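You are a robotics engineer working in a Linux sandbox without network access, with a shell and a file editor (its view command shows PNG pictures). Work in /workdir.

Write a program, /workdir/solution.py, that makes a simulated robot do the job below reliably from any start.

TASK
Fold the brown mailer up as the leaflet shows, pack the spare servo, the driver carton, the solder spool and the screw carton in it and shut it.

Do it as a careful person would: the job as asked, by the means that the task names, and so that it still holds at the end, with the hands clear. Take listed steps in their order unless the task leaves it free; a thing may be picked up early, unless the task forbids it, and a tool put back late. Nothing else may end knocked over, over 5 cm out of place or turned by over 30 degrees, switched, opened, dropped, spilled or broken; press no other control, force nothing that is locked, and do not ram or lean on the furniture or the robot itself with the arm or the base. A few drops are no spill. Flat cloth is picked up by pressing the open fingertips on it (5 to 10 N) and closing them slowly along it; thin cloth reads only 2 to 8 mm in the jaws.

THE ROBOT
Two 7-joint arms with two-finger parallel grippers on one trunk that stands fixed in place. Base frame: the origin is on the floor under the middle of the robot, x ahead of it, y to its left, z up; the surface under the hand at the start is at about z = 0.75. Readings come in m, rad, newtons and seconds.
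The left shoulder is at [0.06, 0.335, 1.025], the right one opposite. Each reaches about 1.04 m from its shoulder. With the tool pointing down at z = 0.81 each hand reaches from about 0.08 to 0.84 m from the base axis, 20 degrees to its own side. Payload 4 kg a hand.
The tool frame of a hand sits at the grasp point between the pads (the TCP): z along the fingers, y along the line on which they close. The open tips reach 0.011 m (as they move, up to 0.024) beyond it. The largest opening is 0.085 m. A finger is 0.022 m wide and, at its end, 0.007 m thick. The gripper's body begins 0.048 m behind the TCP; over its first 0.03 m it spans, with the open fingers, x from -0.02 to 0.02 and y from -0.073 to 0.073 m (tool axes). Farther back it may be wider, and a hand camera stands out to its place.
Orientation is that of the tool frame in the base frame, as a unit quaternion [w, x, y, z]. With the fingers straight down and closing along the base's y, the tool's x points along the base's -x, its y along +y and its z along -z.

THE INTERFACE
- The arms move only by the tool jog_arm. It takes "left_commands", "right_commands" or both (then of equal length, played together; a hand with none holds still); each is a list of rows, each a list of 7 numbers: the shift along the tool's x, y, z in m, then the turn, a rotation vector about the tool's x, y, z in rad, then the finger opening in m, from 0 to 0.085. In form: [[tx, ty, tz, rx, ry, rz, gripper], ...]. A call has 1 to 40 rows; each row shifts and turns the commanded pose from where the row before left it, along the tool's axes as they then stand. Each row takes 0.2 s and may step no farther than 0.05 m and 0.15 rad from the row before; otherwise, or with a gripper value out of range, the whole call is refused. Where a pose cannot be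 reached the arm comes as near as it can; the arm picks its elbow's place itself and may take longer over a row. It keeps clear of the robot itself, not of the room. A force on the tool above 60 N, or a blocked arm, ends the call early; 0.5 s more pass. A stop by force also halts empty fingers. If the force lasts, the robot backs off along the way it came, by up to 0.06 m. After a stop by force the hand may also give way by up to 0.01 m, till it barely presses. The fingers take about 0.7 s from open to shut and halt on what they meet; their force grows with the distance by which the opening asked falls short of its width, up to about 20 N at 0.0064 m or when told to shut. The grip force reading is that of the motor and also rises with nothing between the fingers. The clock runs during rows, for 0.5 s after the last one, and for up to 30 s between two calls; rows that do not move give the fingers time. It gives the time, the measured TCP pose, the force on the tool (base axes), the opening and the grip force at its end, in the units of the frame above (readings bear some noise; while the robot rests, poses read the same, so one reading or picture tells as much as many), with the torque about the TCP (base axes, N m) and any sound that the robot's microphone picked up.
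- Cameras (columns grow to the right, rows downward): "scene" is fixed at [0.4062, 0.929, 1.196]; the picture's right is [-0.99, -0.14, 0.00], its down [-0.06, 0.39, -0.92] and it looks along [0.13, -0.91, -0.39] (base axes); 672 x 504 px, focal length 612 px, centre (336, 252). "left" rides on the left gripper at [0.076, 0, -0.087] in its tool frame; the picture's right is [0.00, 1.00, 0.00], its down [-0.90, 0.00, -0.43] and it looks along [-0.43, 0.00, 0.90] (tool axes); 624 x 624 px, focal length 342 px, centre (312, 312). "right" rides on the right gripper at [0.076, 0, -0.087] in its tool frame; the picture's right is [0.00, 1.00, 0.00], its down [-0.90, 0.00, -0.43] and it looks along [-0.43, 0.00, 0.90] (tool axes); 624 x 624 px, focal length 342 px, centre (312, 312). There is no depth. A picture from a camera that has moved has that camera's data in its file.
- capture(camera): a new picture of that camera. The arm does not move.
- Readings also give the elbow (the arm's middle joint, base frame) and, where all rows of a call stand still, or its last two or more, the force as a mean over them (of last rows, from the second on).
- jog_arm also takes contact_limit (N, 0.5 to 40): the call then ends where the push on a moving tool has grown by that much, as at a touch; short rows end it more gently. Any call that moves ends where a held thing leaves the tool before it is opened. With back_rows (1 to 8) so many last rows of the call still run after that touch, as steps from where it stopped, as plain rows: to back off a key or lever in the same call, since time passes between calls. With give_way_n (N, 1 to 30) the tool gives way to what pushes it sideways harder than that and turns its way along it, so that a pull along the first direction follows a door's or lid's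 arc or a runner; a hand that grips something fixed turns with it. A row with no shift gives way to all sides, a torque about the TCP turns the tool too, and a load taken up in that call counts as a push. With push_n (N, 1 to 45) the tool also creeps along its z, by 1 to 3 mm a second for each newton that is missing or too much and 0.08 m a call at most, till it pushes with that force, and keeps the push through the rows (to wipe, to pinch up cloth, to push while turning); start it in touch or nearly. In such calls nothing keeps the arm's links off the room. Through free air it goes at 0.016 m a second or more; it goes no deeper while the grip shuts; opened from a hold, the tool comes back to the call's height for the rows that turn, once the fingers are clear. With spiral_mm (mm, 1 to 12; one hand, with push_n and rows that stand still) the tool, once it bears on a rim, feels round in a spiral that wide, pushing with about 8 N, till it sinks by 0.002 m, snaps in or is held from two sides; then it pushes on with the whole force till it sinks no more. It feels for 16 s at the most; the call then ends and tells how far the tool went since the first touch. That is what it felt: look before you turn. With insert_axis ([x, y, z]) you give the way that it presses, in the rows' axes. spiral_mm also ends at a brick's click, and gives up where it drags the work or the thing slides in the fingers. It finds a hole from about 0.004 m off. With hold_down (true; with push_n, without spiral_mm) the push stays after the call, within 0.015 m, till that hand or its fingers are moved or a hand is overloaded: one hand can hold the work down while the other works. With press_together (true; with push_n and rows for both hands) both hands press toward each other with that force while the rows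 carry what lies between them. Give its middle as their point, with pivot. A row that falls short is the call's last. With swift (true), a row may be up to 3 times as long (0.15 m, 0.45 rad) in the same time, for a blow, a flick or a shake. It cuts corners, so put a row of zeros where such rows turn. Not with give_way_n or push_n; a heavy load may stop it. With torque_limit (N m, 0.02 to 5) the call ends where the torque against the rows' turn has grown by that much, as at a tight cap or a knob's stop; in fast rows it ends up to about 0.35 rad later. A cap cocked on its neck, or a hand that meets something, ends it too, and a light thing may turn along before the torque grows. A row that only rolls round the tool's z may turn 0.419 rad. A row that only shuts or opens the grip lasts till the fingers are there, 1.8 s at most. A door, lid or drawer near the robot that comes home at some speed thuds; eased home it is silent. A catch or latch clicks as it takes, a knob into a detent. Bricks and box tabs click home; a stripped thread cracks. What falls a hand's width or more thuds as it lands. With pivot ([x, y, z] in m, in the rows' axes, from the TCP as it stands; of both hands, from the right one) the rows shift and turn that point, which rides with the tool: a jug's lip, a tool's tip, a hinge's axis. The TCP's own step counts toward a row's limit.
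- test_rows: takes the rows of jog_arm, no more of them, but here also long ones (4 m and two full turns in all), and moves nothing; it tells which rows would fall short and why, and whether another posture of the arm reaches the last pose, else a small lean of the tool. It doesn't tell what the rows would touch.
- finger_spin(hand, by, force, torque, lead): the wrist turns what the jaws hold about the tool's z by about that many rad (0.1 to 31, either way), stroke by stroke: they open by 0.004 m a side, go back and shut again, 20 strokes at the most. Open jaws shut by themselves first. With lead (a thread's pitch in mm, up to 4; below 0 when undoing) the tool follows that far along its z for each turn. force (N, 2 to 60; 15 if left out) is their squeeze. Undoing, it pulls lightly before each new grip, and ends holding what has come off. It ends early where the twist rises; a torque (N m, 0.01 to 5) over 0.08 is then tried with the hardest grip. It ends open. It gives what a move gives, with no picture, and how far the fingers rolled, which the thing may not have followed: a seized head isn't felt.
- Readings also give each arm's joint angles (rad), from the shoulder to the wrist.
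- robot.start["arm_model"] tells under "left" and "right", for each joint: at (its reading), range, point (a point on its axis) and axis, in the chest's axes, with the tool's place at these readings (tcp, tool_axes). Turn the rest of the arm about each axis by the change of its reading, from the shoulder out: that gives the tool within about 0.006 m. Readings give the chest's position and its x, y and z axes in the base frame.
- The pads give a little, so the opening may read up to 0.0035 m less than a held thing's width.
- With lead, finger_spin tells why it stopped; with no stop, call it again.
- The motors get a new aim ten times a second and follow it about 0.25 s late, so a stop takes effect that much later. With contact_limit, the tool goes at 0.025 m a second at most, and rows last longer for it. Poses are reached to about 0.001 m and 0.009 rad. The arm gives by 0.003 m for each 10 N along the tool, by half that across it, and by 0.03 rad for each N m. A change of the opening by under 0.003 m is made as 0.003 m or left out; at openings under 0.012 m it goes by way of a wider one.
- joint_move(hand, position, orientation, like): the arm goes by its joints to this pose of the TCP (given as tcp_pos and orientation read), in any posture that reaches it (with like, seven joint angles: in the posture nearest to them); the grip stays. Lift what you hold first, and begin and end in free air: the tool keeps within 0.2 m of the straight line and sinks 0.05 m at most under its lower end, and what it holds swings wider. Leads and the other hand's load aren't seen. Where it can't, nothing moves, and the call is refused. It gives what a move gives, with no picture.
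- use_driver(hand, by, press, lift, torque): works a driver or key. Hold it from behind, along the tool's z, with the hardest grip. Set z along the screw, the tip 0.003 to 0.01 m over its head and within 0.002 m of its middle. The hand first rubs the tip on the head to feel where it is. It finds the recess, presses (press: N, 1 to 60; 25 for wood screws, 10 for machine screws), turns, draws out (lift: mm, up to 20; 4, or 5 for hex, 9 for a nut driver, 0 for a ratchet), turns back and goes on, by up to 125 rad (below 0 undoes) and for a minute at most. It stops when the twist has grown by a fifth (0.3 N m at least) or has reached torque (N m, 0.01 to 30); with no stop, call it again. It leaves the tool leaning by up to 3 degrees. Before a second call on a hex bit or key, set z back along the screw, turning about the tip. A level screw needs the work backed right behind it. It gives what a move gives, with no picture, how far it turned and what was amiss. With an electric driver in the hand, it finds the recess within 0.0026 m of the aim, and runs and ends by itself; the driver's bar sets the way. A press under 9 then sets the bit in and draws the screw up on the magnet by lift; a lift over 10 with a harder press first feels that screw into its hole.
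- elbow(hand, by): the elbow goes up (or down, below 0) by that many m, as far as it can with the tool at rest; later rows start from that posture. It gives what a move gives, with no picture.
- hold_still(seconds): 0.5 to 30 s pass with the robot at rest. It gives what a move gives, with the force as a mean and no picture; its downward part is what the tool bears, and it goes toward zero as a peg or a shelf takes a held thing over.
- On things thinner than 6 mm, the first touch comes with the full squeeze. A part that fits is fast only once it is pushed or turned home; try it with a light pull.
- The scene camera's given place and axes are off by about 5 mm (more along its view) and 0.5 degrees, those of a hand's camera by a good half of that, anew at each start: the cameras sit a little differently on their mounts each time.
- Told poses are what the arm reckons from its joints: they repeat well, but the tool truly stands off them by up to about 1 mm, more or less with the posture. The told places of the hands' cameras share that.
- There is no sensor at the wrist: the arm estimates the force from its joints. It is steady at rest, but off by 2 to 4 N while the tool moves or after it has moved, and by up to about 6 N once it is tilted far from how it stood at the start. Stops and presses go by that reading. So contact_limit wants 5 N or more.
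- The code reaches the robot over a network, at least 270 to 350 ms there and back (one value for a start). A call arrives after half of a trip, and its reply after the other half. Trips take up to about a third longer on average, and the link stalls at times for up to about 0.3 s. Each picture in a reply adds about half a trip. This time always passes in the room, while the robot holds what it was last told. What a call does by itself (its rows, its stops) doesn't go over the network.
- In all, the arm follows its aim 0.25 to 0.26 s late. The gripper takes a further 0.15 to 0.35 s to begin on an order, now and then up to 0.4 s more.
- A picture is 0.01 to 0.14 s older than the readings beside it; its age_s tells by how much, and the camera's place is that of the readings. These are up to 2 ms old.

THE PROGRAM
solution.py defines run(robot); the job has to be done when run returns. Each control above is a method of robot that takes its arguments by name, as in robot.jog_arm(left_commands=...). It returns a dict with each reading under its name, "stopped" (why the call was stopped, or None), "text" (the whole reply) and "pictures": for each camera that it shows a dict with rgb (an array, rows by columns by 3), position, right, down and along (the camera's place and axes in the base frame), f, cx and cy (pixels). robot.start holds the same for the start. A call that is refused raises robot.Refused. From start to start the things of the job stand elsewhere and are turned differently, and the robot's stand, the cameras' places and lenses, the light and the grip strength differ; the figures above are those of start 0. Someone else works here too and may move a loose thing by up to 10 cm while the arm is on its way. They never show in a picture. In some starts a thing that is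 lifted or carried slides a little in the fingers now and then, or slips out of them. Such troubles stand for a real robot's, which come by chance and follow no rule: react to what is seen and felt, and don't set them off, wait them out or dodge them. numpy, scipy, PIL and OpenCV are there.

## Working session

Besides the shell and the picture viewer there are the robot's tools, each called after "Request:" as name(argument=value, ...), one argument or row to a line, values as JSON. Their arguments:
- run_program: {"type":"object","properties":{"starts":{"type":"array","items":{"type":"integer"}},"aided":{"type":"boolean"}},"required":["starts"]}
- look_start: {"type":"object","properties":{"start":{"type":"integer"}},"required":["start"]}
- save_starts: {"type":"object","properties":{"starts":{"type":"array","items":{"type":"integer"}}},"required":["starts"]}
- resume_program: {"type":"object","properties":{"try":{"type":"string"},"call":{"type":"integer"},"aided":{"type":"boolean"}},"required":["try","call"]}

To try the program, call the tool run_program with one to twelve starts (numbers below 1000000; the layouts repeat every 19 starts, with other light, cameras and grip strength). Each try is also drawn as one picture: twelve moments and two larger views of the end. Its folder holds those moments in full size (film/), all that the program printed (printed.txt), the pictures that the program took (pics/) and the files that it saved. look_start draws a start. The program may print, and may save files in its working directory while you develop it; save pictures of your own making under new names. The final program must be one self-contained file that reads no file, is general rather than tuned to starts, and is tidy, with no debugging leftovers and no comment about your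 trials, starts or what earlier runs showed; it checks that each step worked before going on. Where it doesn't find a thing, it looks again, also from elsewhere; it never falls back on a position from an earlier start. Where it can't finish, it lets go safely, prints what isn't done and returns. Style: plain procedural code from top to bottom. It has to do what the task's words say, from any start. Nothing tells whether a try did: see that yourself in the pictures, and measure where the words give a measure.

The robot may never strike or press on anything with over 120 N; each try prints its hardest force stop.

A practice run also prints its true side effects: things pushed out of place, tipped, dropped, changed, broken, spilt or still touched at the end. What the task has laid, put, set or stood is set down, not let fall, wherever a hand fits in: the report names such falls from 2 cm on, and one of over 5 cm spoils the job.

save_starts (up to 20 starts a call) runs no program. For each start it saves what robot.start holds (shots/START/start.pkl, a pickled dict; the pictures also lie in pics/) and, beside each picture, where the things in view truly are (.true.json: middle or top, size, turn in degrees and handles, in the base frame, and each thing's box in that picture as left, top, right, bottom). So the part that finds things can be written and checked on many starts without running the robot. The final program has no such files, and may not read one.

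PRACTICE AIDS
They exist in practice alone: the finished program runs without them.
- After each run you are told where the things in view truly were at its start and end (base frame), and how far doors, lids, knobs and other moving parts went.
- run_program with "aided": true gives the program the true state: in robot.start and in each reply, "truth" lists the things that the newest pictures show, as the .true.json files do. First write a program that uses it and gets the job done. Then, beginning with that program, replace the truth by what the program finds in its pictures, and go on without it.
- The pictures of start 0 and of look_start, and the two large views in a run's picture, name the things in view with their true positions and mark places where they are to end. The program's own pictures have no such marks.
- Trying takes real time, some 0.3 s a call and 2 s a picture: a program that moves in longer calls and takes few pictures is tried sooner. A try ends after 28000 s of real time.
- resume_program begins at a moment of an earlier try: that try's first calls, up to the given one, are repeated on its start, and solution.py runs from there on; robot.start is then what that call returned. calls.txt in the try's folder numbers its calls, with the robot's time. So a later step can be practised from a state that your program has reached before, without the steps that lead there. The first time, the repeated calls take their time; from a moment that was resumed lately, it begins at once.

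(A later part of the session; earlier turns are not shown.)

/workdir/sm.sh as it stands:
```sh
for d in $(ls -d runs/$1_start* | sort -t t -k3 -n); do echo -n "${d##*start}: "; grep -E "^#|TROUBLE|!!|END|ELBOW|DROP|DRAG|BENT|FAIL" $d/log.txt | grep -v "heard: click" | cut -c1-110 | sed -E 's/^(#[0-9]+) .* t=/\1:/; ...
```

Request:
run_program(
  starts=[103,111,46,47,49,50,52,53],
  aided=true,
)

```text
start 103: the program ran to its end; ended at 956 s after 434 calls; force stops 0; side effects: driver carton was let fall 2 cm into its place; picture: runs/077_start103/film.png
truly, at the start (base frame, m): brown mailer middle [0.403, 0.184, 0.751], turned -50.0 degrees; spare servo middle [0.431, -0.074, 0.766], turned -90.0 degrees; brown mailer inside top [0.406, 0.186, 0.753], turned -50.0 degrees; driver carton middle [0.432, -0.158, 0.764], turned -90.0 degrees; solder spool middle [0.341, -0.075, 0.765], turned -90.0 degrees; screw carton middle [0.342, -0.159, 0.764], turned -90.0 degrees; picking board middle [0.387, -0.117, 0.753], turned -90.0 degrees; brown mailer back wall middle [0.467, 0.237, 0.751], turned to -0.0 degrees (shut 90.0, open 0.0); brown mailer lid middle [0.53, 0.289, 0.751], turned to -0.0 degrees (shut 90.0, open 0.0); brown mailer left back ear middle [0.4, 0.316, 0.751], turned to 0.0 degrees (shut 90.0, open 0.0); brown mailer left lid wing middle [0.471, 0.361, 0.751], turned to 0.0 degrees (shut 90.0, open 0.0); brown mailer right back ear middle [0.532, 0.156, 0.751], turned to 0.0 degrees (shut 90.0, open 0.0); brown mailer right lid wing middle [0.59, 0.217, 0.751], turned to 0.0 degrees (shut 90.0, open 0.0); orange t-shirt middle [0.665, -0.414, 0.789], its own corners (two of the hem, then the upper outer ends)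 [[0.67, -0.333, 0.756], [0.688, -0.409, 0.755], [0.567, -0.43, 0.755], [0.738, -0.353, 0.757]], the middle of its top edge [0.613, -0.506, 0.756], 17% lying open; brown mailer tuck flap middle [0.59, 0.338, 0.751], turned to -0.0 degrees (shut 90.0, open 0.0); brown mailer left outer wall middle [0.332, 0.27, 0.751], turned to -0.0 degrees (shut 90.0, open 0.0)
truly, at the end (base frame, m): brown mailer right wall top middle [0.38, 0.101, 0.809], turned to 92.1 degrees (shut 90.0, open 0.0); brown mailer left wall top middle [0.381, 0.261, 0.809], turned to 92.4 degrees (shut 90.0, open 0.0); brown mailer right front ear middle [0.349, 0.101, 0.779], turned to 89.5 degrees (shut 90.0, open 0.0); brown mailer right outer wall middle [0.38, 0.097, 0.781], turned to 89.5 degrees (shut 90.0, open 0.0); brown mailer left outer wall middle [0.381, 0.264, 0.781], turned to 89.5 degrees (shut 90.0, open 0.0); brown mailer right inner wall middle [0.38, 0.104, 0.781], turned to 87.2 degrees (shut 90.0, open 0.0); brown mailer right lid wing middle [0.38, 0.112, 0.786], turned to 97.8 degrees (shut 90.0, open 0.0); brown mailer left inner wall middle [0.381, 0.257, 0.781], turned to 86.9 degrees (shut 90.0, open 0.0); brown mailer left lid wing middle [0.382, 0.25, 0.786], turned to 98.9 degrees (shut 90.0, open 0.0); picking board middle [0.387, -0.117, 0.753], turned -90.0 degrees; brown mailer lid middle [0.381, 0.181, 0.807], turned to 91.3 degrees (shut 90.0, open 0.0); brown mailer front wall middle [0.326, 0.181, 0.78], turned to 89.2 degrees (shut 90.0, open 0.0); brown mailer tuck flap middle [0.329, 0.181, 0.779], turned to 88.3 degrees (shut 90.0, open 0.0); brown mailer back wall middle [0.434, 0.18, 0.781], turned to 91.2 degrees (shut 90.0, open 0.0)
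truly, parts that move: brown mailer back wall turns from 90 (shut) to 0 (open) degrees: -0 at the start, -0 to 154.7 on the way, 91.2 at the end; brown mailer lid turns from 90 (shut) to 0 (open) degrees: -0 at the start, -41.8 to 91.3 on the way, 91.3 at the end; brown mailer left back ear turns from 90 (shut) to 0 (open) degrees: 0 at the start, -53.7 to 148.5 on the way, 89.5 at the end; brown mailer left lid wing turns from 90 (shut) to 0 (open) degrees: 0 at the start, 0 to 172 on the way, 98.9 at the end; brown mailer right back ear turns from 90 (shut) to 0 (open) degrees: 0 at the start, -53.7 to 147.7 on the way, 90 at the end; brown mailer right lid wing turns from 90 (shut) to 0 (open) degrees: 0 at the start, 0 to 172 on the way, 97.8 at the end; brown mailer tuck flap turns from 90 (shut) to 0 (open) degrees: -0 at the start, -32.2 to 106 on the way, 88.3 at the end; brown mailer left outer wall turns from 90 (shut) to 0 (open) degrees: -0 at the start, -0 to 90.4 on the way, 89.5 at the end
While trying to fold the left wing and the tuck flap: forced

start 111: the program ran to its end; ended at 893 s after 418 calls; force stops 0; side effects: none; picture: runs/077_start111/film.png
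truly, at the start (base frame, m): brown mailer middle [0.416, 0.099, 0.751], turned -96.0 degrees; spare servo middle [0.446, -0.197, 0.766], turned -89.0 degrees; brown mailer inside top [0.42, 0.099, 0.753], turned -96.0 degrees; driver carton middle [0.447, -0.281, 0.764], turned -89.0 degrees; solder spool middle [0.356, -0.198, 0.765], turned -89.0 degrees; screw carton middle [0.357, -0.282, 0.764], turned -89.0 degrees; brown mailer back wall middle [0.499, 0.091, 0.751], turned to -0.0 degrees (shut 90.0, open 0.0); brown mailer left back ear middle [0.508, 0.194, 0.751], turned to 0.0 degrees (shut 90.0, open 0.0); brown mailer left outer wall middle [0.427, 0.211, 0.751], turned to -0.0 degrees (shut 90.0, open 0.0); brown mailer front wall middle [0.334, 0.108, 0.751], turned to 0.0 degrees (shut 90.0, open 0.0); brown mailer right back ear middle [0.487, -0.012, 0.751], turned to 0.0 degrees (shut 90.0, open 0.0); brown mailer right outer wall middle [0.405, -0.013, 0.751], turned to -0.0 degrees (shut 90.0, open 0.0); brown mailer lid middle [0.58, 0.083, 0.751], turned to -0.0 degrees (shut 90.0, open 0.0); brown mailer left wall top middle [0.431, 0.243, 0.751], turned to 0.0 degrees (shut 90.0, open 0.0); brown mailer left front ear middle [0.345, 0.21, 0.751], turned to -0.0 degrees (shut 90.0, open 0.0); brown mailer right wall top middle [0.402, -0.045, 0.751], turned to 0.0 degrees (shut 90.0, open 0.0)
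truly, at the end (base frame, m): brown mailer middle [0.379, 0.179, 0.751], turned -89.0 degrees; spare servo middle [0.446, -0.197, 0.766], turned -89.0 degrees; brown mailer inside top [0.383, 0.179, 0.753], turned -89.0 degrees; solder spool middle [0.356, -0.198, 0.765], turned -89.0 degrees; screw carton middle [0.357, -0.282, 0.764], turned -89.0 degrees; brown mailer right wall top middle [0.38, 0.099, 0.809], turned to 92.3 degrees (shut 90.0, open 0.0); brown mailer left wall top middle [0.378, 0.259, 0.809], turned to 91.9 degrees (shut 90.0, open 0.0); brown mailer right front ear middle [0.349, 0.098, 0.779], turned to 89.5 degrees (shut 90.0, open 0.0); brown mailer right outer wall middle [0.38, 0.095, 0.781], turned to 89.5 degrees (shut 90.0, open 0.0); brown mailer left front ear middle [0.347, 0.259, 0.779], turned to 89.5 degrees (shut 90.0, open 0.0); brown mailer left outer wall middle [0.378, 0.262, 0.781], turned to 89.5 degrees (shut 90.0, open 0.0); brown mailer left lid wing middle [0.461, 0.249, 0.859], turned to 98.2 degrees (shut 90.0, open 0.0); brown mailer right inner wall middle [0.38, 0.103, 0.781], turned to 87.0 degrees (shut 90.0, open 0.0); brown mailer right lid wing middle [0.463, 0.111, 0.859], turned to 97.4 degrees (shut 90.0, open 0.0); brown mailer left inner wall middle [0.378, 0.255, 0.781], turned to 87.4 degrees (shut 90.0, open 0.0); brown mailer right back ear middle [0.41, 0.099, 0.779], turned to 89.5 degrees (shut 90.0, open 0.0)
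truly, parts that move: brown mailer back wall turns from 90 (shut) to 0 (open) degrees: -0 at the start, -0 to 154.2 on the way, 89.2 at the end; brown mailer left back ear turns from 90 (shut) to 0 (open) degrees: 0 at the start, -51.7 to 147.3 on the way, 89.5 at the end; brown mailer left outer wall turns from 90 (shut) to 0 (open) degrees: -0 at the start, -0 to 90.4 on the way, 89.5 at the end; brown mailer front wall turns from 90 (shut) to 0 (open) degrees: 0 at the start, 0 to 144.1 on the way, 89.7 at the end; brown mailer right back ear turns from 90 (shut) to 0 (open) degrees: 0 at the start, -51.7 to 140.9 on the way, 89.5 at the end; brown mailer right outer wall turns from 90 (shut) to 0 (open) degrees: -0 at the start, -0.2 to 90.4 on the way, 89.5 at the end; brown mailer lid turns from 90 (shut) to 0 (open) degrees: -0 at the start, -91 to 9.3 on the way, -50.7 at the end; brown mailer left wall top turns from 90 (shut) to 0 (open) degrees: 0 at the start, 0 to 99.3 on the way, 91.9 at the end
While trying to fold the left wing and the tuck flap: forced
While trying to pack the spare servo: a pose is out of reach
While trying to pack the spare servo: a pose is out of reach
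While trying to pack the spare servo: a pose is out of reach
While trying to pack the spare servo: a pose is out of reach
FAIL enough

start 46: the program ran to its end; ended at 1003 s after 453 calls; force stops 0; side effects: spare screws was dropped, not set down; screw carton was let fall 7 cm into its place; picture: runs/077_start46/film.png
truly, at the start (base frame, m): brown mailer middle [0.403, 0.184, 0.751], turned -50.0 degrees; spare servo middle [0.431, -0.074, 0.766], turned -90.0 degrees; brown mailer inside top [0.406, 0.186, 0.753], turned -50.0 degrees; driver carton middle [0.432, -0.158, 0.764], turned -90.0 degrees; solder spool middle [0.341, -0.075, 0.765], turned -90.0 degrees; screw carton middle [0.342, -0.159, 0.764], turned -90.0 degrees; brown mailer back wall middle [0.467, 0.237, 0.751], turned to -0.0 degrees (shut 90.0, open 0.0); picking board middle [0.387, -0.117, 0.753], turned -90.0 degrees; brown mailer lid middle [0.53, 0.289, 0.751], turned to -0.0 degrees (shut 90.0, open 0.0); brown mailer right back ear middle [0.532, 0.156, 0.751], turned to 0.0 degrees (shut 90.0, open 0.0); brown mailer right lid wing middle [0.59, 0.217, 0.751], turned to 0.0 degrees (shut 90.0, open 0.0); brown mailer left back ear middle [0.4, 0.316, 0.751], turned to 0.0 degrees (shut 90.0, open 0.0); brown mailer left lid wing middle [0.471, 0.361, 0.751], turned to 0.0 degrees (shut 90.0, open 0.0); brown mailer tuck flap middle [0.59, 0.338, 0.751], turned to -0.0 degrees (shut 90.0, open 0.0); brown mailer right outer wall middle [0.475, 0.097, 0.751], turned to -0.0 degrees (shut 90.0, open 0.0); brown mailer left outer wall middle [0.332, 0.27, 0.751], turned to -0.0 degrees (shut 90.0, open 0.0)
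truly, at the end (base frame, m): brown mailer right wall top middle [0.375, 0.091, 0.809], turned to 92.2 degrees (shut 90.0, open 0.0); brown mailer left wall top middle [0.372, 0.252, 0.809], turned to 92.9 degrees (shut 90.0, open 0.0); brown mailer right front ear middle [0.345, 0.091, 0.779], turned to 89.5 degrees (shut 90.0, open 0.0); brown mailer left front ear middle [0.341, 0.251, 0.779], turned to 89.5 degrees (shut 90.0, open 0.0); brown mailer right outer wall middle [0.375, 0.088, 0.781], turned to 89.5 degrees (shut 90.0, open 0.0); brown mailer left outer wall middle [0.372, 0.255, 0.781], turned to 89.5 degrees (shut 90.0, open 0.0); brown mailer right inner wall middle [0.375, 0.095, 0.781], turned to 87.1 degrees (shut 90.0, open 0.0); brown mailer right lid wing middle [0.376, 0.102, 0.786], turned to 97.9 degrees (shut 90.0, open 0.0); brown mailer left inner wall middle [0.372, 0.248, 0.781], turned to 86.4 degrees (shut 90.0, open 0.0); brown mailer left lid wing middle [0.373, 0.24, 0.786], turned to 98.4 degrees (shut 90.0, open 0.0); picking board middle [0.387, -0.117, 0.753], turned -90.0 degrees; brown mailer lid middle [0.374, 0.172, 0.807], turned to 91.3 degrees (shut 90.0, open 0.0); brown mailer front wall middle [0.319, 0.171, 0.78], turned to 89.2 degrees (shut 90.0, open 0.0); brown mailer tuck flap middle [0.322, 0.171, 0.779], turned to 88.3 degrees (shut 90.0, open 0.0); brown mailer back wall middle [0.427, 0.173, 0.781], turned to 91.2 degrees (shut 90.0, open 0.0)
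truly, parts that move: brown mailer back wall turns from 90 (shut) to 0 (open) degrees: -0 at the start, -0 to 154.7 on the way, 91.2 at the end; brown mailer lid turns from 90 (shut) to 0 (open) degrees: -0 at the start, -42 to 91.3 on the way, 91.3 at the end; brown mailer right back ear turns from 90 (shut) to 0 (open) degrees: 0 at the start, -53.4 to 138.5 on the way, 89.8 at the end; brown mailer right lid wing turns from 90 (shut) to 0 (open) degrees: 0 at the start, 0 to 172 on the way, 97.9 at the end; brown mailer left back ear turns from 90 (shut) to 0 (open) degrees: 0 at the start, -53.4 to 149 on the way, 89.5 at the end; brown mailer left lid wing turns from 90 (shut) to 0 (open) degrees: 0 at the start, 0 to 172 on the way, 98.4 at the end; brown mailer tuck flap turns from 90 (shut) to 0 (open) degrees: -0 at the start, -32.5 to 111.8 on the way, 88.3 at the end; brown mailer right outer wall turns from 90 (shut) to 0 (open) degrees: -0 at the start, -2.1 to 90.5 on the way, 89.5 at the end

start 47: the program ran to its end; ended at 1265 s after 586 calls; force stops 0; side effects: none; picture: runs/077_start47/film.png
truly, at the start (base frame, m): brown mailer middle [0.455, 0.071, 0.751], turned 4.0 degrees; spare servo middle [0.541, -0.204, 0.766], turned -136.0 degrees; brown mailer inside top [0.455, 0.075, 0.753], turned 4.0 degrees; driver carton middle [0.48, -0.262, 0.764], turned -136.0 degrees; solder spool middle [0.478, -0.139, 0.765], turned -136.0 degrees; screw carton middle [0.418, -0.198, 0.764], turned -136.0 degrees; brown mailer right outer wall middle [0.567, 0.08, 0.751], turned to -0.0 degrees (shut 90.0, open 0.0); brown mailer right wall top middle [0.599, 0.082, 0.751], turned to 0.0 degrees (shut 90.0, open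 0.0); brown mailer right back ear middle [0.552, 0.161, 0.751], turned to 0.0 degrees (shut 90.0, open 0.0); brown mailer right inner wall middle [0.631, 0.085, 0.751], turned to 0.0 degrees (shut 90.0, open 0.0); brown mailer right front ear middle [0.565, -0.002, 0.751], turned to -0.0 degrees (shut 90.0, open 0.0); brown mailer back wall middle [0.449, 0.154, 0.751], turned to -0.0 degrees (shut 90.0, open 0.0); brown mailer front wall middle [0.461, -0.011, 0.751], turned to 0.0 degrees (shut 90.0, open 0.0); brown mailer right lid wing middle [0.535, 0.243, 0.751], turned to 0.0 degrees (shut 90.0, open 0.0); mailer leaflet middle [0.8, 0.08, 0.883], turned -90.0 degrees; brown mailer lid middle [0.442, 0.235, 0.751], turned to -0.0 degrees (shut 90.0, open 0.0)
truly, at the end (base frame, m): brown mailer right wall top middle [0.376, 0.092, 0.809], turned to 93.8 degrees (shut 90.0, open 0.0); brown mailer left wall top middle [0.375, 0.252, 0.809], turned to 93.5 degrees (shut 90.0, open 0.0); brown mailer left front ear middle [0.344, 0.252, 0.779], turned to 89.5 degrees (shut 90.0, open 0.0); brown mailer right outer wall middle [0.376, 0.088, 0.781], turned to 89.5 degrees (shut 90.0, open 0.0); brown mailer left outer wall middle [0.375, 0.256, 0.781], turned to 89.5 degrees (shut 90.0, open 0.0); brown mailer right inner wall middle [0.376, 0.096, 0.781], turned to 85.5 degrees (shut 90.0, open 0.0); brown mailer right lid wing middle [0.376, 0.103, 0.786], turned to 97.9 degrees (shut 90.0, open 0.0); brown mailer left inner wall middle [0.375, 0.248, 0.781], turned to 85.7 degrees (shut 90.0, open 0.0); brown mailer left lid wing middle [0.375, 0.241, 0.786], turned to 98.4 degrees (shut 90.0, open 0.0); brown mailer lid middle [0.376, 0.172, 0.807],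 turned to 91.4 degrees (shut 90.0, open 0.0); brown mailer front wall middle [0.321, 0.172, 0.78], turned to 89.2 degrees (shut 90.0, open 0.0); brown mailer tuck flap middle [0.324, 0.172, 0.779], turned to 88.2 degrees (shut 90.0, open 0.0); brown mailer back wall middle [0.429, 0.172, 0.781], turned to 91.2 degrees (shut 90.0, open 0.0); picking board middle [0.479, -0.201, 0.753], turned -136.0 degrees
truly, parts that move: brown mailer right outer wall turns from 90 (shut) to 0 (open) degrees: -0 at the start, -0 to 90.5 on the way, 89.5 at the end; brown mailer right wall top turns from 90 (shut) to 0 (open) degrees: 0 at the start, -0.6 to 99.4 on the way, 93.8 at the end; brown mailer right back ear turns from 90 (shut) to 0 (open) degrees: 0 at the start, -46 to 147.1 on the way, 89.6 at the end; brown mailer right inner wall turns from 90 (shut) to 0 (open) degrees: 0 at the start, 0 to 108.6 on the way, 85.5 at the end; brown mailer right front ear turns from 90 (shut) to 0 (open) degrees: -0 at the start, -23.6 to 149.8 on the way, 89.5 at the end; brown mailer back wall turns from 90 (shut) to 0 (open) degrees: -0 at the start, -0 to 152.6 on the way, 91.2 at the end; brown mailer front wall turns from 90 (shut) to 0 (open) degrees: 0 at the start, 0 to 144.8 on the way, 89.2 at the end; brown mailer right lid wing turns from 90 (shut) to 0 (open) degrees: 0 at the start, 0 to 172 on the way, 97.9 at the end
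While trying to lock the right side wall and fold the right wing: the finger did not get under a side wall
While trying to lock the right side wall and fold the right wing: forced

start 49: the program ran to its end; ended at 1232 s after 481 calls; force stops 0; side effects: none; picture: runs/077_start49/film.png
truly, at the start (base frame, m): brown mailer middle [0.367, 0.148, 0.751], turned -123.0 degrees; spare servo middle [0.514, -0.151, 0.766], turned -90.0 degrees; brown mailer inside top [0.37, 0.145, 0.753], turned -123.0 degrees; driver carton middle [0.514, -0.235, 0.764], turned -90.0 degrees; solder spool middle [0.424, -0.151, 0.765], turned -90.0 degrees; screw carton middle [0.424, -0.235, 0.764], turned -90.0 degrees; brown mailer left lid wing middle [0.556, 0.135, 0.751], turned to 0.0 degrees (shut 90.0, open 0.0); brown mailer lid middle [0.505, 0.057, 0.751], turned to -0.0 degrees (shut 90.0, open 0.0); brown mailer left back ear middle [0.492, 0.19, 0.751], turned to 0.0 degrees (shut 90.0, open 0.0); brown mailer back wall middle [0.437, 0.102, 0.751], turned to -0.0 degrees (shut 90.0, open 0.0); brown mailer tuck flap middle [0.57, 0.015, 0.751], turned to -0.0 degrees (shut 90.0, open 0.0); brown mailer right lid wing middle [0.454, -0.021, 0.751], turned to 0.0 degrees (shut 90.0, open 0.0); brown mailer left outer wall middle [0.429, 0.242, 0.751], turned to -0.0 degrees (shut 90.0, open 0.0); brown mailer left wall top middle [0.446, 0.269, 0.751], turned to 0.0 degrees (shut 90.0, open 0.0); picking board middle [0.469, -0.193, 0.753], turned -90.0 degrees; brown mailer right back ear middle [0.379, 0.016, 0.751], turned to 0.0 degrees (shut 90.0, open 0.0)
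truly, at the end (base frame, m): brown mailer middle [0.374, 0.313, 0.751], turned -91.0 degrees; brown mailer inside top [0.378, 0.313, 0.753], turned -91.0 degrees; brown mailer left lid wing middle [0.433, 0.405, 0.862], turned to 0.7 degrees (shut 90.0, open 0.0); brown mailer right wall top middle [0.372, 0.186, 0.793], turned to 52.7 degrees (shut 90.0, open 0.0); brown mailer right inner wall middle [0.373, 0.212, 0.808], turned to 62.8 degrees (shut 90.0, open 0.0); brown mailer right lid wing middle [0.411, 0.239, 0.864], turned to 85.6 degrees (shut 90.0, open 0.0); brown mailer left wall top middle [0.375, 0.393, 0.809], turned to 90.6 degrees (shut 90.0, open 0.0); brown mailer left front ear middle [0.344, 0.393, 0.779], turned to 89.5 degrees (shut 90.0, open 0.0); brown mailer left outer wall middle [0.375, 0.396, 0.781], turned to 89.5 degrees (shut 90.0, open 0.0); brown mailer right outer wall middle [0.373, 0.207, 0.771], turned to 41.0 degrees (shut 90.0, open 0.0); brown mailer right front ear middle [0.343, 0.232, 0.779], turned to 88.2 degrees (shut 90.0, open 0.0); brown mailer left inner wall middle [0.375, 0.389, 0.781], turned to 88.7 degrees (shut 90.0, open 0.0); brown mailer left back ear middle [0.406, 0.392, 0.78], turned to 89.5 degrees (shut 90.0, open 0.0); brown mailer right back ear middle [0.404, 0.23, 0.78], turned to 83.7 degrees (shut 90.0, open 0.0); brown mailer tuck flap middle [0.435, 0.312, 0.939], turned to 4.6 degrees (shut 90.0, open 0.0); brown mailer lid middle [0.433, 0.312, 0.862], turned to -1.3 degrees (shut 90.0, open 0.0)
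truly, parts that move: brown mailer left lid wing turns from 90 (shut) to 0 (open) degrees: 0 at the start, 0 to 9.2 on the way, 0.7 at the end; brown mailer lid turns from 90 (shut) to 0 (open) degrees: -0 at the start, -3.4 to 6.5 on the way, -1.3 at the end; brown mailer left back ear turns from 90 (shut) to 0 (open) degrees: 0 at the start, -54.2 to 147.6 on the way, 89.5 at the end; brown mailer back wall turns from 90 (shut) to 0 (open) degrees: -0 at the start, -0 to 154.9 on the way, 88.1 at the end; brown mailer tuck flap turns from 90 (shut) to 0 (open) degrees: -0 at the start, -32 to 90.2 on the way, 4.6 at the end; brown mailer right lid wing turns from 90 (shut) to 0 (open) degrees: 0 at the start, 0 to 172 on the way, 85.6 at the end; brown mailer left outer wall turns from 90 (shut) to 0 (open) degrees: -0 at the start, -0 to 90.5 on the way, 89.5 at the end; brown mailer left wall top turns from 90 (shut) to 0 (open) degrees: 0 at the start, 0 to 99.2 on the way, 90.6 at the end
While trying to lock a side wall again: a side wall does not lock in its slots
While trying to lock a side wall again: a side wall does not lock in its slots
While trying to lock a side wall again: a side wall does not lock in its slots
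While trying to lock a side wall again: a side wall does not lock in its slots

start 50: the program ran to its end; ended at 883 s after 414 calls; force stops 0; side effects: none; picture: runs/077_start50/film.png
truly, at the start (base frame, m): brown mailer middle [0.49, 0.14, 0.751], turned -156.0 degrees; spare servo middle [0.59, -0.243, 0.766], turned -94.0 degrees; brown mailer inside top [0.491, 0.137, 0.753], turned -156.0 degrees; driver carton middle [0.585, -0.327, 0.764], turned -94.0 degrees; solder spool middle [0.5, -0.238, 0.765], turned -94.0 degrees; screw carton middle [0.495, -0.322, 0.764], turned -94.0 degrees; brown mailer right outer wall middle [0.387, 0.095, 0.751], turned to -0.0 degrees (shut 90.0, open 0.0); brown mailer right back ear middle [0.428, 0.024, 0.751], turned to 0.0 degrees (shut 90.0, open 0.0); brown mailer back wall middle [0.524, 0.064, 0.751], turned to -0.0 degrees (shut 90.0, open 0.0); brown mailer right wall top middle [0.357, 0.081, 0.751], turned to 0.0 degrees (shut 90.0, open 0.0); brown mailer right front ear middle [0.362, 0.173, 0.751], turned to -0.0 degrees (shut 90.0, open 0.0); brown mailer front wall middle [0.456, 0.216, 0.751], turned to 0.0 degrees (shut 90.0, open 0.0); brown mailer right inner wall middle [0.328, 0.068, 0.751], turned to 0.0 degrees (shut 90.0, open 0.0); brown mailer right lid wing middle [0.472, -0.048, 0.751], turned to 0.0 degrees (shut 90.0, open 0.0); brown mailer lid middle [0.557, -0.01, 0.751], turned to -0.0 degrees (shut 90.0, open 0.0); brown mailer left back ear middle [0.618, 0.108, 0.751], turned to 0.0 degrees (shut 90.0, open 0.0)
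truly, at the end (base frame, m): brown mailer middle [0.381, 0.179, 0.751], turned -90.0 degrees; brown mailer inside top [0.385, 0.179, 0.753], turned -90.0 degrees; solder spool middle [0.5, -0.238, 0.765], turned -94.0 degrees; screw carton middle [0.495, -0.322, 0.764], turned -94.0 degrees; brown mailer left wall top middle [0.381, 0.26, 0.809], turned to 92.4 degrees (shut 90.0, open 0.0); brown mailer right wall top middle [0.38, 0.099, 0.809], turned to 91.1 degrees (shut 90.0, open 0.0); brown mailer left front ear middle [0.351, 0.26, 0.779], turned to 89.5 degrees (shut 90.0, open 0.0); brown mailer left outer wall middle [0.382, 0.263, 0.781], turned to 89.5 degrees (shut 90.0, open 0.0); brown mailer right front ear middle [0.35, 0.1, 0.779], turned to 89.5 degrees (shut 90.0, open 0.0); brown mailer right outer wall middle [0.38, 0.096, 0.781], turned to 89.5 degrees (shut 90.0, open 0.0); brown mailer left lid wing middle [0.464, 0.248, 0.859], turned to 98.3 degrees (shut 90.0, open 0.0); brown mailer right lid wing middle [0.463, 0.109, 0.859], turned to 95.0 degrees (shut 90.0, open 0.0); brown mailer left inner wall middle [0.381, 0.256, 0.781], turned to 86.9 degrees (shut 90.0, open 0.0); brown mailer right inner wall middle [0.38, 0.103, 0.781], turned to 88.2 degrees (shut 90.0, open 0.0); brown mailer left back ear middle [0.412, 0.259, 0.779], turned to 89.5 degrees (shut 90.0, open 0.0); brown mailer right back ear middle [0.411, 0.099, 0.779], turned to 89.5 degrees (shut 90.0, open 0.0)
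truly, parts that move: brown mailer right outer wall turns from 90 (shut) to 0 (open) degrees: -0 at the start, -0.1 to 90.5 on the way, 89.5 at the end; brown mailer right back ear turns from 90 (shut) to 0 (open) degrees: 0 at the start, -44.6 to 148.6 on the way, 89.5 at the end; brown mailer back wall turns from 90 (shut) to 0 (open) degrees: -0 at the start, -0 to 152.2 on the way, 89.2 at the end; brown mailer right wall top turns from 90 (shut) to 0 (open) degrees: 0 at the start, -0.6 to 99.4 on the way, 91.1 at the end; brown mailer right front ear turns from 90 (shut) to 0 (open) degrees: -0 at the start, -22.4 to 149.7 on the way, 89.5 at the end; brown mailer front wall turns from 90 (shut) to 0 (open) degrees: 0 at the start, 0 to 144.3 on the way, 90.1 at the end; brown mailer right inner wall turns from 90 (shut) to 0 (open) degrees: 0 at the start, 0 to 108.7 on the way, 88.2 at the end; brown mailer right lid wing turns from 90 (shut) to 0 (open) degrees: 0 at the start, 0 to 172 on the way, 95 at the end
While trying to fold the left wing and the tuck flap: forced
While trying to pack the spare servo: a pose is out of reach
While trying to pack the spare servo: a pose is out of reach
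While trying to pack the spare servo: a pose is out of reach
While trying to pack the spare servo: a pose is out of reach
FAIL enough

start 52: the program ran to its end; ended at 912 s after 412 calls; force stops 0; side effects: none; picture: runs/077_start52/film.png
truly, at the start (base frame, m): brown mailer middle [0.359, 0.238, 0.751], turned -83.0 degrees; spare servo middle [0.445, -0.059, 0.766], turned -85.0 degrees; brown mailer inside top [0.363, 0.238, 0.753], turned -83.0 degrees; driver carton middle [0.452, -0.142, 0.764], turned -85.0 degrees; solder spool middle [0.355, -0.066, 0.765], turned -85.0 degrees; screw carton middle [0.362, -0.15, 0.764], turned -85.0 degrees; picking board middle [0.403, -0.104, 0.753], turned -85.0 degrees; brown mailer back wall middle [0.441, 0.248, 0.751], turned to -0.0 degrees (shut 90.0, open 0.0); brown mailer lid middle [0.522, 0.259, 0.751], turned to -0.0 degrees (shut 90.0, open 0.0); brown mailer left lid wing middle [0.511, 0.351, 0.751], turned to 0.0 degrees (shut 90.0, open 0.0); brown mailer left back ear middle [0.427, 0.351, 0.751], turned to 0.0 degrees (shut 90.0, open 0.0); brown mailer right lid wing middle [0.534, 0.166, 0.751], turned to 0.0 degrees (shut 90.0, open 0.0); brown mailer right back ear middle [0.453, 0.145, 0.751], turned to 0.0 degrees (shut 90.0, open 0.0); brown mailer tuck flap middle [0.599, 0.268, 0.751], turned to -0.0 degrees (shut 90.0, open 0.0); brown mailer left outer wall middle [0.345, 0.349, 0.751], turned to -0.0 degrees (shut 90.0, open 0.0); brown mailer right inner wall middle [0.381, 0.063, 0.751], turned to 0.0 degrees (shut 90.0, open 0.0)
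truly, at the end (base frame, m): brown mailer middle [0.375, 0.17, 0.751], turned -89.0 degrees; brown mailer right wall top middle [0.376, 0.09, 0.809], turned to 91.8 degrees (shut 90.0, open 0.0); brown mailer left wall top middle [0.373, 0.25, 0.809], turned to 92.2 degrees (shut 90.0, open 0.0); brown mailer right front ear middle [0.346, 0.09, 0.779], turned to 89.5 degrees (shut 90.0, open 0.0); brown mailer right outer wall middle [0.376, 0.087, 0.781], turned to 89.5 degrees (shut 90.0, open 0.0); brown mailer left front ear middle [0.343, 0.25, 0.779], turned to 89.5 degrees (shut 90.0, open 0.0); brown mailer right lid wing middle [0.377, 0.098, 0.786], turned to 88.9 degrees (shut 90.0, open 0.0); brown mailer left outer wall middle [0.373, 0.254, 0.781], turned to 89.5 degrees (shut 90.0, open 0.0); brown mailer right inner wall middle [0.376, 0.094, 0.781], turned to 87.5 degrees (shut 90.0, open 0.0); brown mailer left inner wall middle [0.373, 0.247, 0.781], turned to 87.1 degrees (shut 90.0, open 0.0); brown mailer left lid wing middle [0.374, 0.239, 0.786], turned to 98.2 degrees (shut 90.0, open 0.0); picking board middle [0.403, -0.104, 0.753], turned -85.0 degrees; brown mailer lid middle [0.375, 0.17, 0.807], turned to 91.4 degrees (shut 90.0, open 0.0); brown mailer front wall middle [0.32, 0.169, 0.78], turned to 89.3 degrees (shut 90.0, open 0.0); brown mailer tuck flap middle [0.323, 0.169, 0.779], turned to 88.1 degrees (shut 90.0, open 0.0); brown mailer back wall middle [0.428, 0.171, 0.781], turned to 91.1 degrees (shut 90.0, open 0.0)
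truly, parts that move: brown mailer back wall turns from 90 (shut) to 0 (open) degrees: -0 at the start, -0 to 154.4 on the way, 91.1 at the end; brown mailer lid turns from 90 (shut) to 0 (open) degrees: -0 at the start, -42.4 to 91.4 on the way, 91.4 at the end; brown mailer left lid wing turns from 90 (shut) to 0 (open) degrees: 0 at the start, 0 to 172 on the way, 98.2 at the end; brown mailer left back ear turns from 90 (shut) to 0 (open) degrees: 0 at the start, -52.7 to 146.5 on the way, 89.5 at the end; brown mailer right lid wing turns from 90 (shut) to 0 (open) degrees: 0 at the start, 0 to 172 on the way, 88.9 at the end; brown mailer right back ear turns from 90 (shut) to 0 (open) degrees: 0 at the start, -52.7 to 146.9 on the way, 89.5 at the end; brown mailer tuck flap turns from 90 (shut) to 0 (open) degrees: -0 at the start, -32.3 to 111.2 on the way, 88.1 at the end; brown mailer left outer wall turns from 90 (shut) to 0 (open) degrees: -0 at the start, -0 to 90.5 on the way, 89.5 at the end
While trying to lock the right side wall and fold the right wing: forced

start 53: the program ran to its end; ended at 1068 s after 496 calls; force stops 0; side effects: spare servo on the floor; spare servo was dropped, not set down; spare servo was let fall 76 cm into its place; picture: runs/077_start53/film.png
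truly, at the start (base frame, m): brown mailer middle [0.485, 0.122, 0.751], turned -53.0 degrees; spare servo middle [0.361, -0.26, 0.766], turned 100.0 degrees; brown mailer inside top [0.488, 0.124, 0.753], turned -53.0 degrees; driver carton middle [0.346, -0.177, 0.764], turned 100.0 degrees; solder spool middle [0.449, -0.245, 0.765], turned 100.0 degrees; screw carton middle [0.435, -0.162, 0.764], turned 100.0 degrees; brown mailer back wall middle [0.551, 0.172, 0.751], turned to -0.0 degrees (shut 90.0, open 0.0); brown mailer left back ear middle [0.488, 0.254, 0.751], turned to 0.0 degrees (shut 90.0, open 0.0); brown mailer left outer wall middle [0.417, 0.211, 0.751], turned to -0.0 degrees (shut 90.0, open 0.0); brown mailer lid middle [0.616, 0.221, 0.751], turned to -0.0 degrees (shut 90.0, open 0.0); brown mailer left lid wing middle [0.561, 0.296, 0.751], turned to 0.0 degrees (shut 90.0, open 0.0); brown mailer left wall top middle [0.398, 0.237, 0.751], turned to 0.0 degrees (shut 90.0, open 0.0); brown mailer right back ear middle [0.613, 0.088, 0.751], turned to 0.0 degrees (shut 90.0, open 0.0); brown mailer front wall middle [0.419, 0.072, 0.751], turned to 0.0 degrees (shut 90.0, open 0.0); brown mailer right outer wall middle [0.553, 0.032, 0.751], turned to -0.0 degrees (shut 90.0, open 0.0); brown mailer left inner wall middle [0.379, 0.263, 0.751], turned to 0.0 degrees (shut 90.0, open 0.0)
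truly, at the end (base frame, m): brown mailer middle [0.38, 0.171, 0.751], turned -90.0 degrees; brown mailer inside top [0.384, 0.171, 0.753], turned -90.0 degrees; driver carton middle [0.346, -0.177, 0.764], turned 100.0 degrees; solder spool middle [0.449, -0.245, 0.765], turned 100.0 degrees; screw carton middle [0.435, -0.162, 0.764], turned 100.0 degrees; brown mailer right wall top middle [0.38, 0.091, 0.809], turned to 91.2 degrees (shut 90.0, open 0.0); brown mailer left wall top middle [0.38, 0.251, 0.809], turned to 92.4 degrees (shut 90.0, open 0.0); brown mailer right lid wing middle [0.453, 0.102, 0.864], turned to 98.1 degrees (shut 90.0, open 0.0); brown mailer left lid wing middle [0.453, 0.24, 0.864], turned to 98.4 degrees (shut 90.0, open 0.0); brown mailer right front ear middle [0.35, 0.091, 0.779], turned to 89.5 degrees (shut 90.0, open 0.0); brown mailer right outer wall middle [0.38, 0.088, 0.781], turned to 89.5 degrees (shut 90.0, open 0.0); brown mailer left front ear middle [0.35, 0.251, 0.779], turned to 89.5 degrees (shut 90.0, open 0.0); brown mailer left outer wall middle [0.38, 0.255, 0.781], turned to 89.5 degrees (shut 90.0, open 0.0); brown mailer right inner wall middle [0.38, 0.095, 0.781], turned to 88.1 degrees (shut 90.0, open 0.0); brown mailer left inner wall middle [0.38, 0.248, 0.781], turned to 86.9 degrees (shut 90.0, open 0.0); brown mailer right back ear middle [0.411, 0.091, 0.779], turned to 89.5 degrees (shut 90.0, open 0.0)
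truly, parts that move: brown mailer back wall turns from 90 (shut) to 0 (open) degrees: -0 at the start, -0 to 153.8 on the way, 89.2 at the end; brown mailer left back ear turns from 90 (shut) to 0 (open) degrees: 0 at the start, -50.6 to 147.5 on the way, 89.5 at the end; brown mailer left outer wall turns from 90 (shut) to 0 (open) degrees: -0 at the start, -0 to 90.4 on the way, 89.5 at the end; brown mailer lid turns from 90 (shut) to 0 (open) degrees: -0 at the start, -41.5 to 6.5 on the way, -39.1 at the end; brown mailer left lid wing turns from 90 (shut) to 0 (open) degrees: 0 at the start, 0 to 172 on the way, 98.4 at the end; brown mailer left wall top turns from 90 (shut) to 0 (open) degrees: 0 at the start, 0 to 99.1 on the way, 92.4 at the end; brown mailer right back ear turns from 90 (shut) to 0 (open) degrees: 0 at the start, -50.6 to 149.4 on the way, 89.5 at the end; brown mailer front wall turns from 90 (shut) to 0 (open) degrees: 0 at the start, 0 to 145.1 on the way, 89.9 at the end
While trying to pack the spare servo: the spare servo was not found
While trying to pack the spare servo: the spare servo was not found
While trying to pack the spare servo: the spare servo was not found
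While trying to pack the spare servo: the fingers find no room beside the spare servo
```

```bash
cd /workdir && ls runs | tail -20 && sh sm.sh 077 400
```

```text
074_start51
075_start100
075_start101
075_start102
075_start103
075_start104
075_start106
075_start107
075_start109
075_start110
075_start111
076_start5
077_start103
077_start111
077_start46
077_start47
077_start49
077_start50
077_start52
077_start53
46: #0:0 #1:54 #2:76 #3:142 Lr #4:268 #5:314 #6:369 #7:453 #8:570 #9:637 DROP spare servo at 62,-21 DRAG [ 34. -27.] (-28, 24) #10:695 #11:730 DROP solder spool at 113,-13 #12:886 DROP screw carton at 56,-15 DRAG [ 54. -15.] (32, -17) #13:946 Ll END t= 1001.7  [] 

47: #0:0 #1:61 #2:86 #3:153 Lr #4:281 #5:326 #6:380 #7:465 TROUBLE 197 the finger did not get under a side wall #7:520 TROUBLE 241 forced #7:612 #8:682 #9:750 DROP spare servo at 29,-13 DRAG [31. -8.] (-28, 24) #10:812 DROP driver carton at 94,-16 #11:1014 DROP solder spool at 101,-20 #12:1165 #13:1208 END t= 1263.3  [] 

49: #0:0 #1:58 #2:77 #3:143 Lr Lr #4:266 #5:316 #6:371 #7:451 Lr Lr Lr Lr TROUBLE 283 a side wall does not lock in its slots Lr Lr Lr TROUBLE 345 a side wall does not lock in its slots Lr Lr TROUBLE 406 a side wall does not lock in its slots Lr Lr Lr Lr TROUBLE 469 a side wall does not lock in its slots END t= 1231.5 LEFT ['lock a side wall again'] 

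50: #0:0 #1:60 #2:83 #3:151 Lr #4:278 #5:324 #6:376 #7:459 #8:573 TROUBLE 239 forced #8:614 BENT #9:716    !!290 left hand out of reach, approached as far as the arm can: row 1 (row 1: joint 1, 7 at its end (1 is a    !!291 left hand out of reach, approached as far as the arm can: row 1 (row 1: joint 1, 7 at its end (1 is a    !!292 left hand out of reach, approached as far as the arm can: row 1 (row 

52: #0:0 #1:52 #2:72 #3:137 Lr Lr #4:261 #5:308 #6:359 #7:439 TROUBLE 212 forced #7:542 #8:609 BENT #9:690 DROP spare servo at 71,-18 DRAG [ 37. -28.] (-28, 24) #10:751 #11:786 #12:817 #13:856 Ll END t= 910.4  [] 

53: #0:0 #1:69 #2:92 #3:160 Lr Lr #4:288 #5:337 #6:388 #7:478 Lr #8:593 #9:661    !!276 heard: thud DROP spare servo at 119,-21 TROUBLE 306 the spare servo was not found #9:755 TROUBLE 370 the spare servo was not found #9:871 TROUBLE 409 the spare servo was not found #9:937 TROUBLE 484 the fingers find no room beside the spare servo END t= 1068.2 LEFT ['pack the spare servo'] 

103: #0:0 #1:55 #2:76 #3:143 Lr Lr #4:269 #5:320 #6:374 #7:456 #8:566 TROUBLE 236 forced #8:606 #9:670 DROP spare servo at 75,-21 DRAG [ 60. -31.] (-28, 24) DRAG [ 40. -17.] (-28, 24) #10:760 #11:795 #12:828 Lr DROP screw carton at 112,-21 #13:901 END t= 955.0  [] 

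111: #0:0 #1:58 #2:78 #3:144 Lr Lr #4:271 Ll #5:324 #6:377 #7:461 #8:582 TROUBLE 237 forced #8:621 BENT #9:723    !!288 left hand out of reach, approached as far as the arm can: row 1 (row 1: joint 1, 7 at its end (1 is a    !!289 left hand out of reach, approached as far as the arm can: row 1 (row 1: joint 1, 7 at its end (1 is a    !!290 left hand out of reach, approached as far as the arm can: row 1
```

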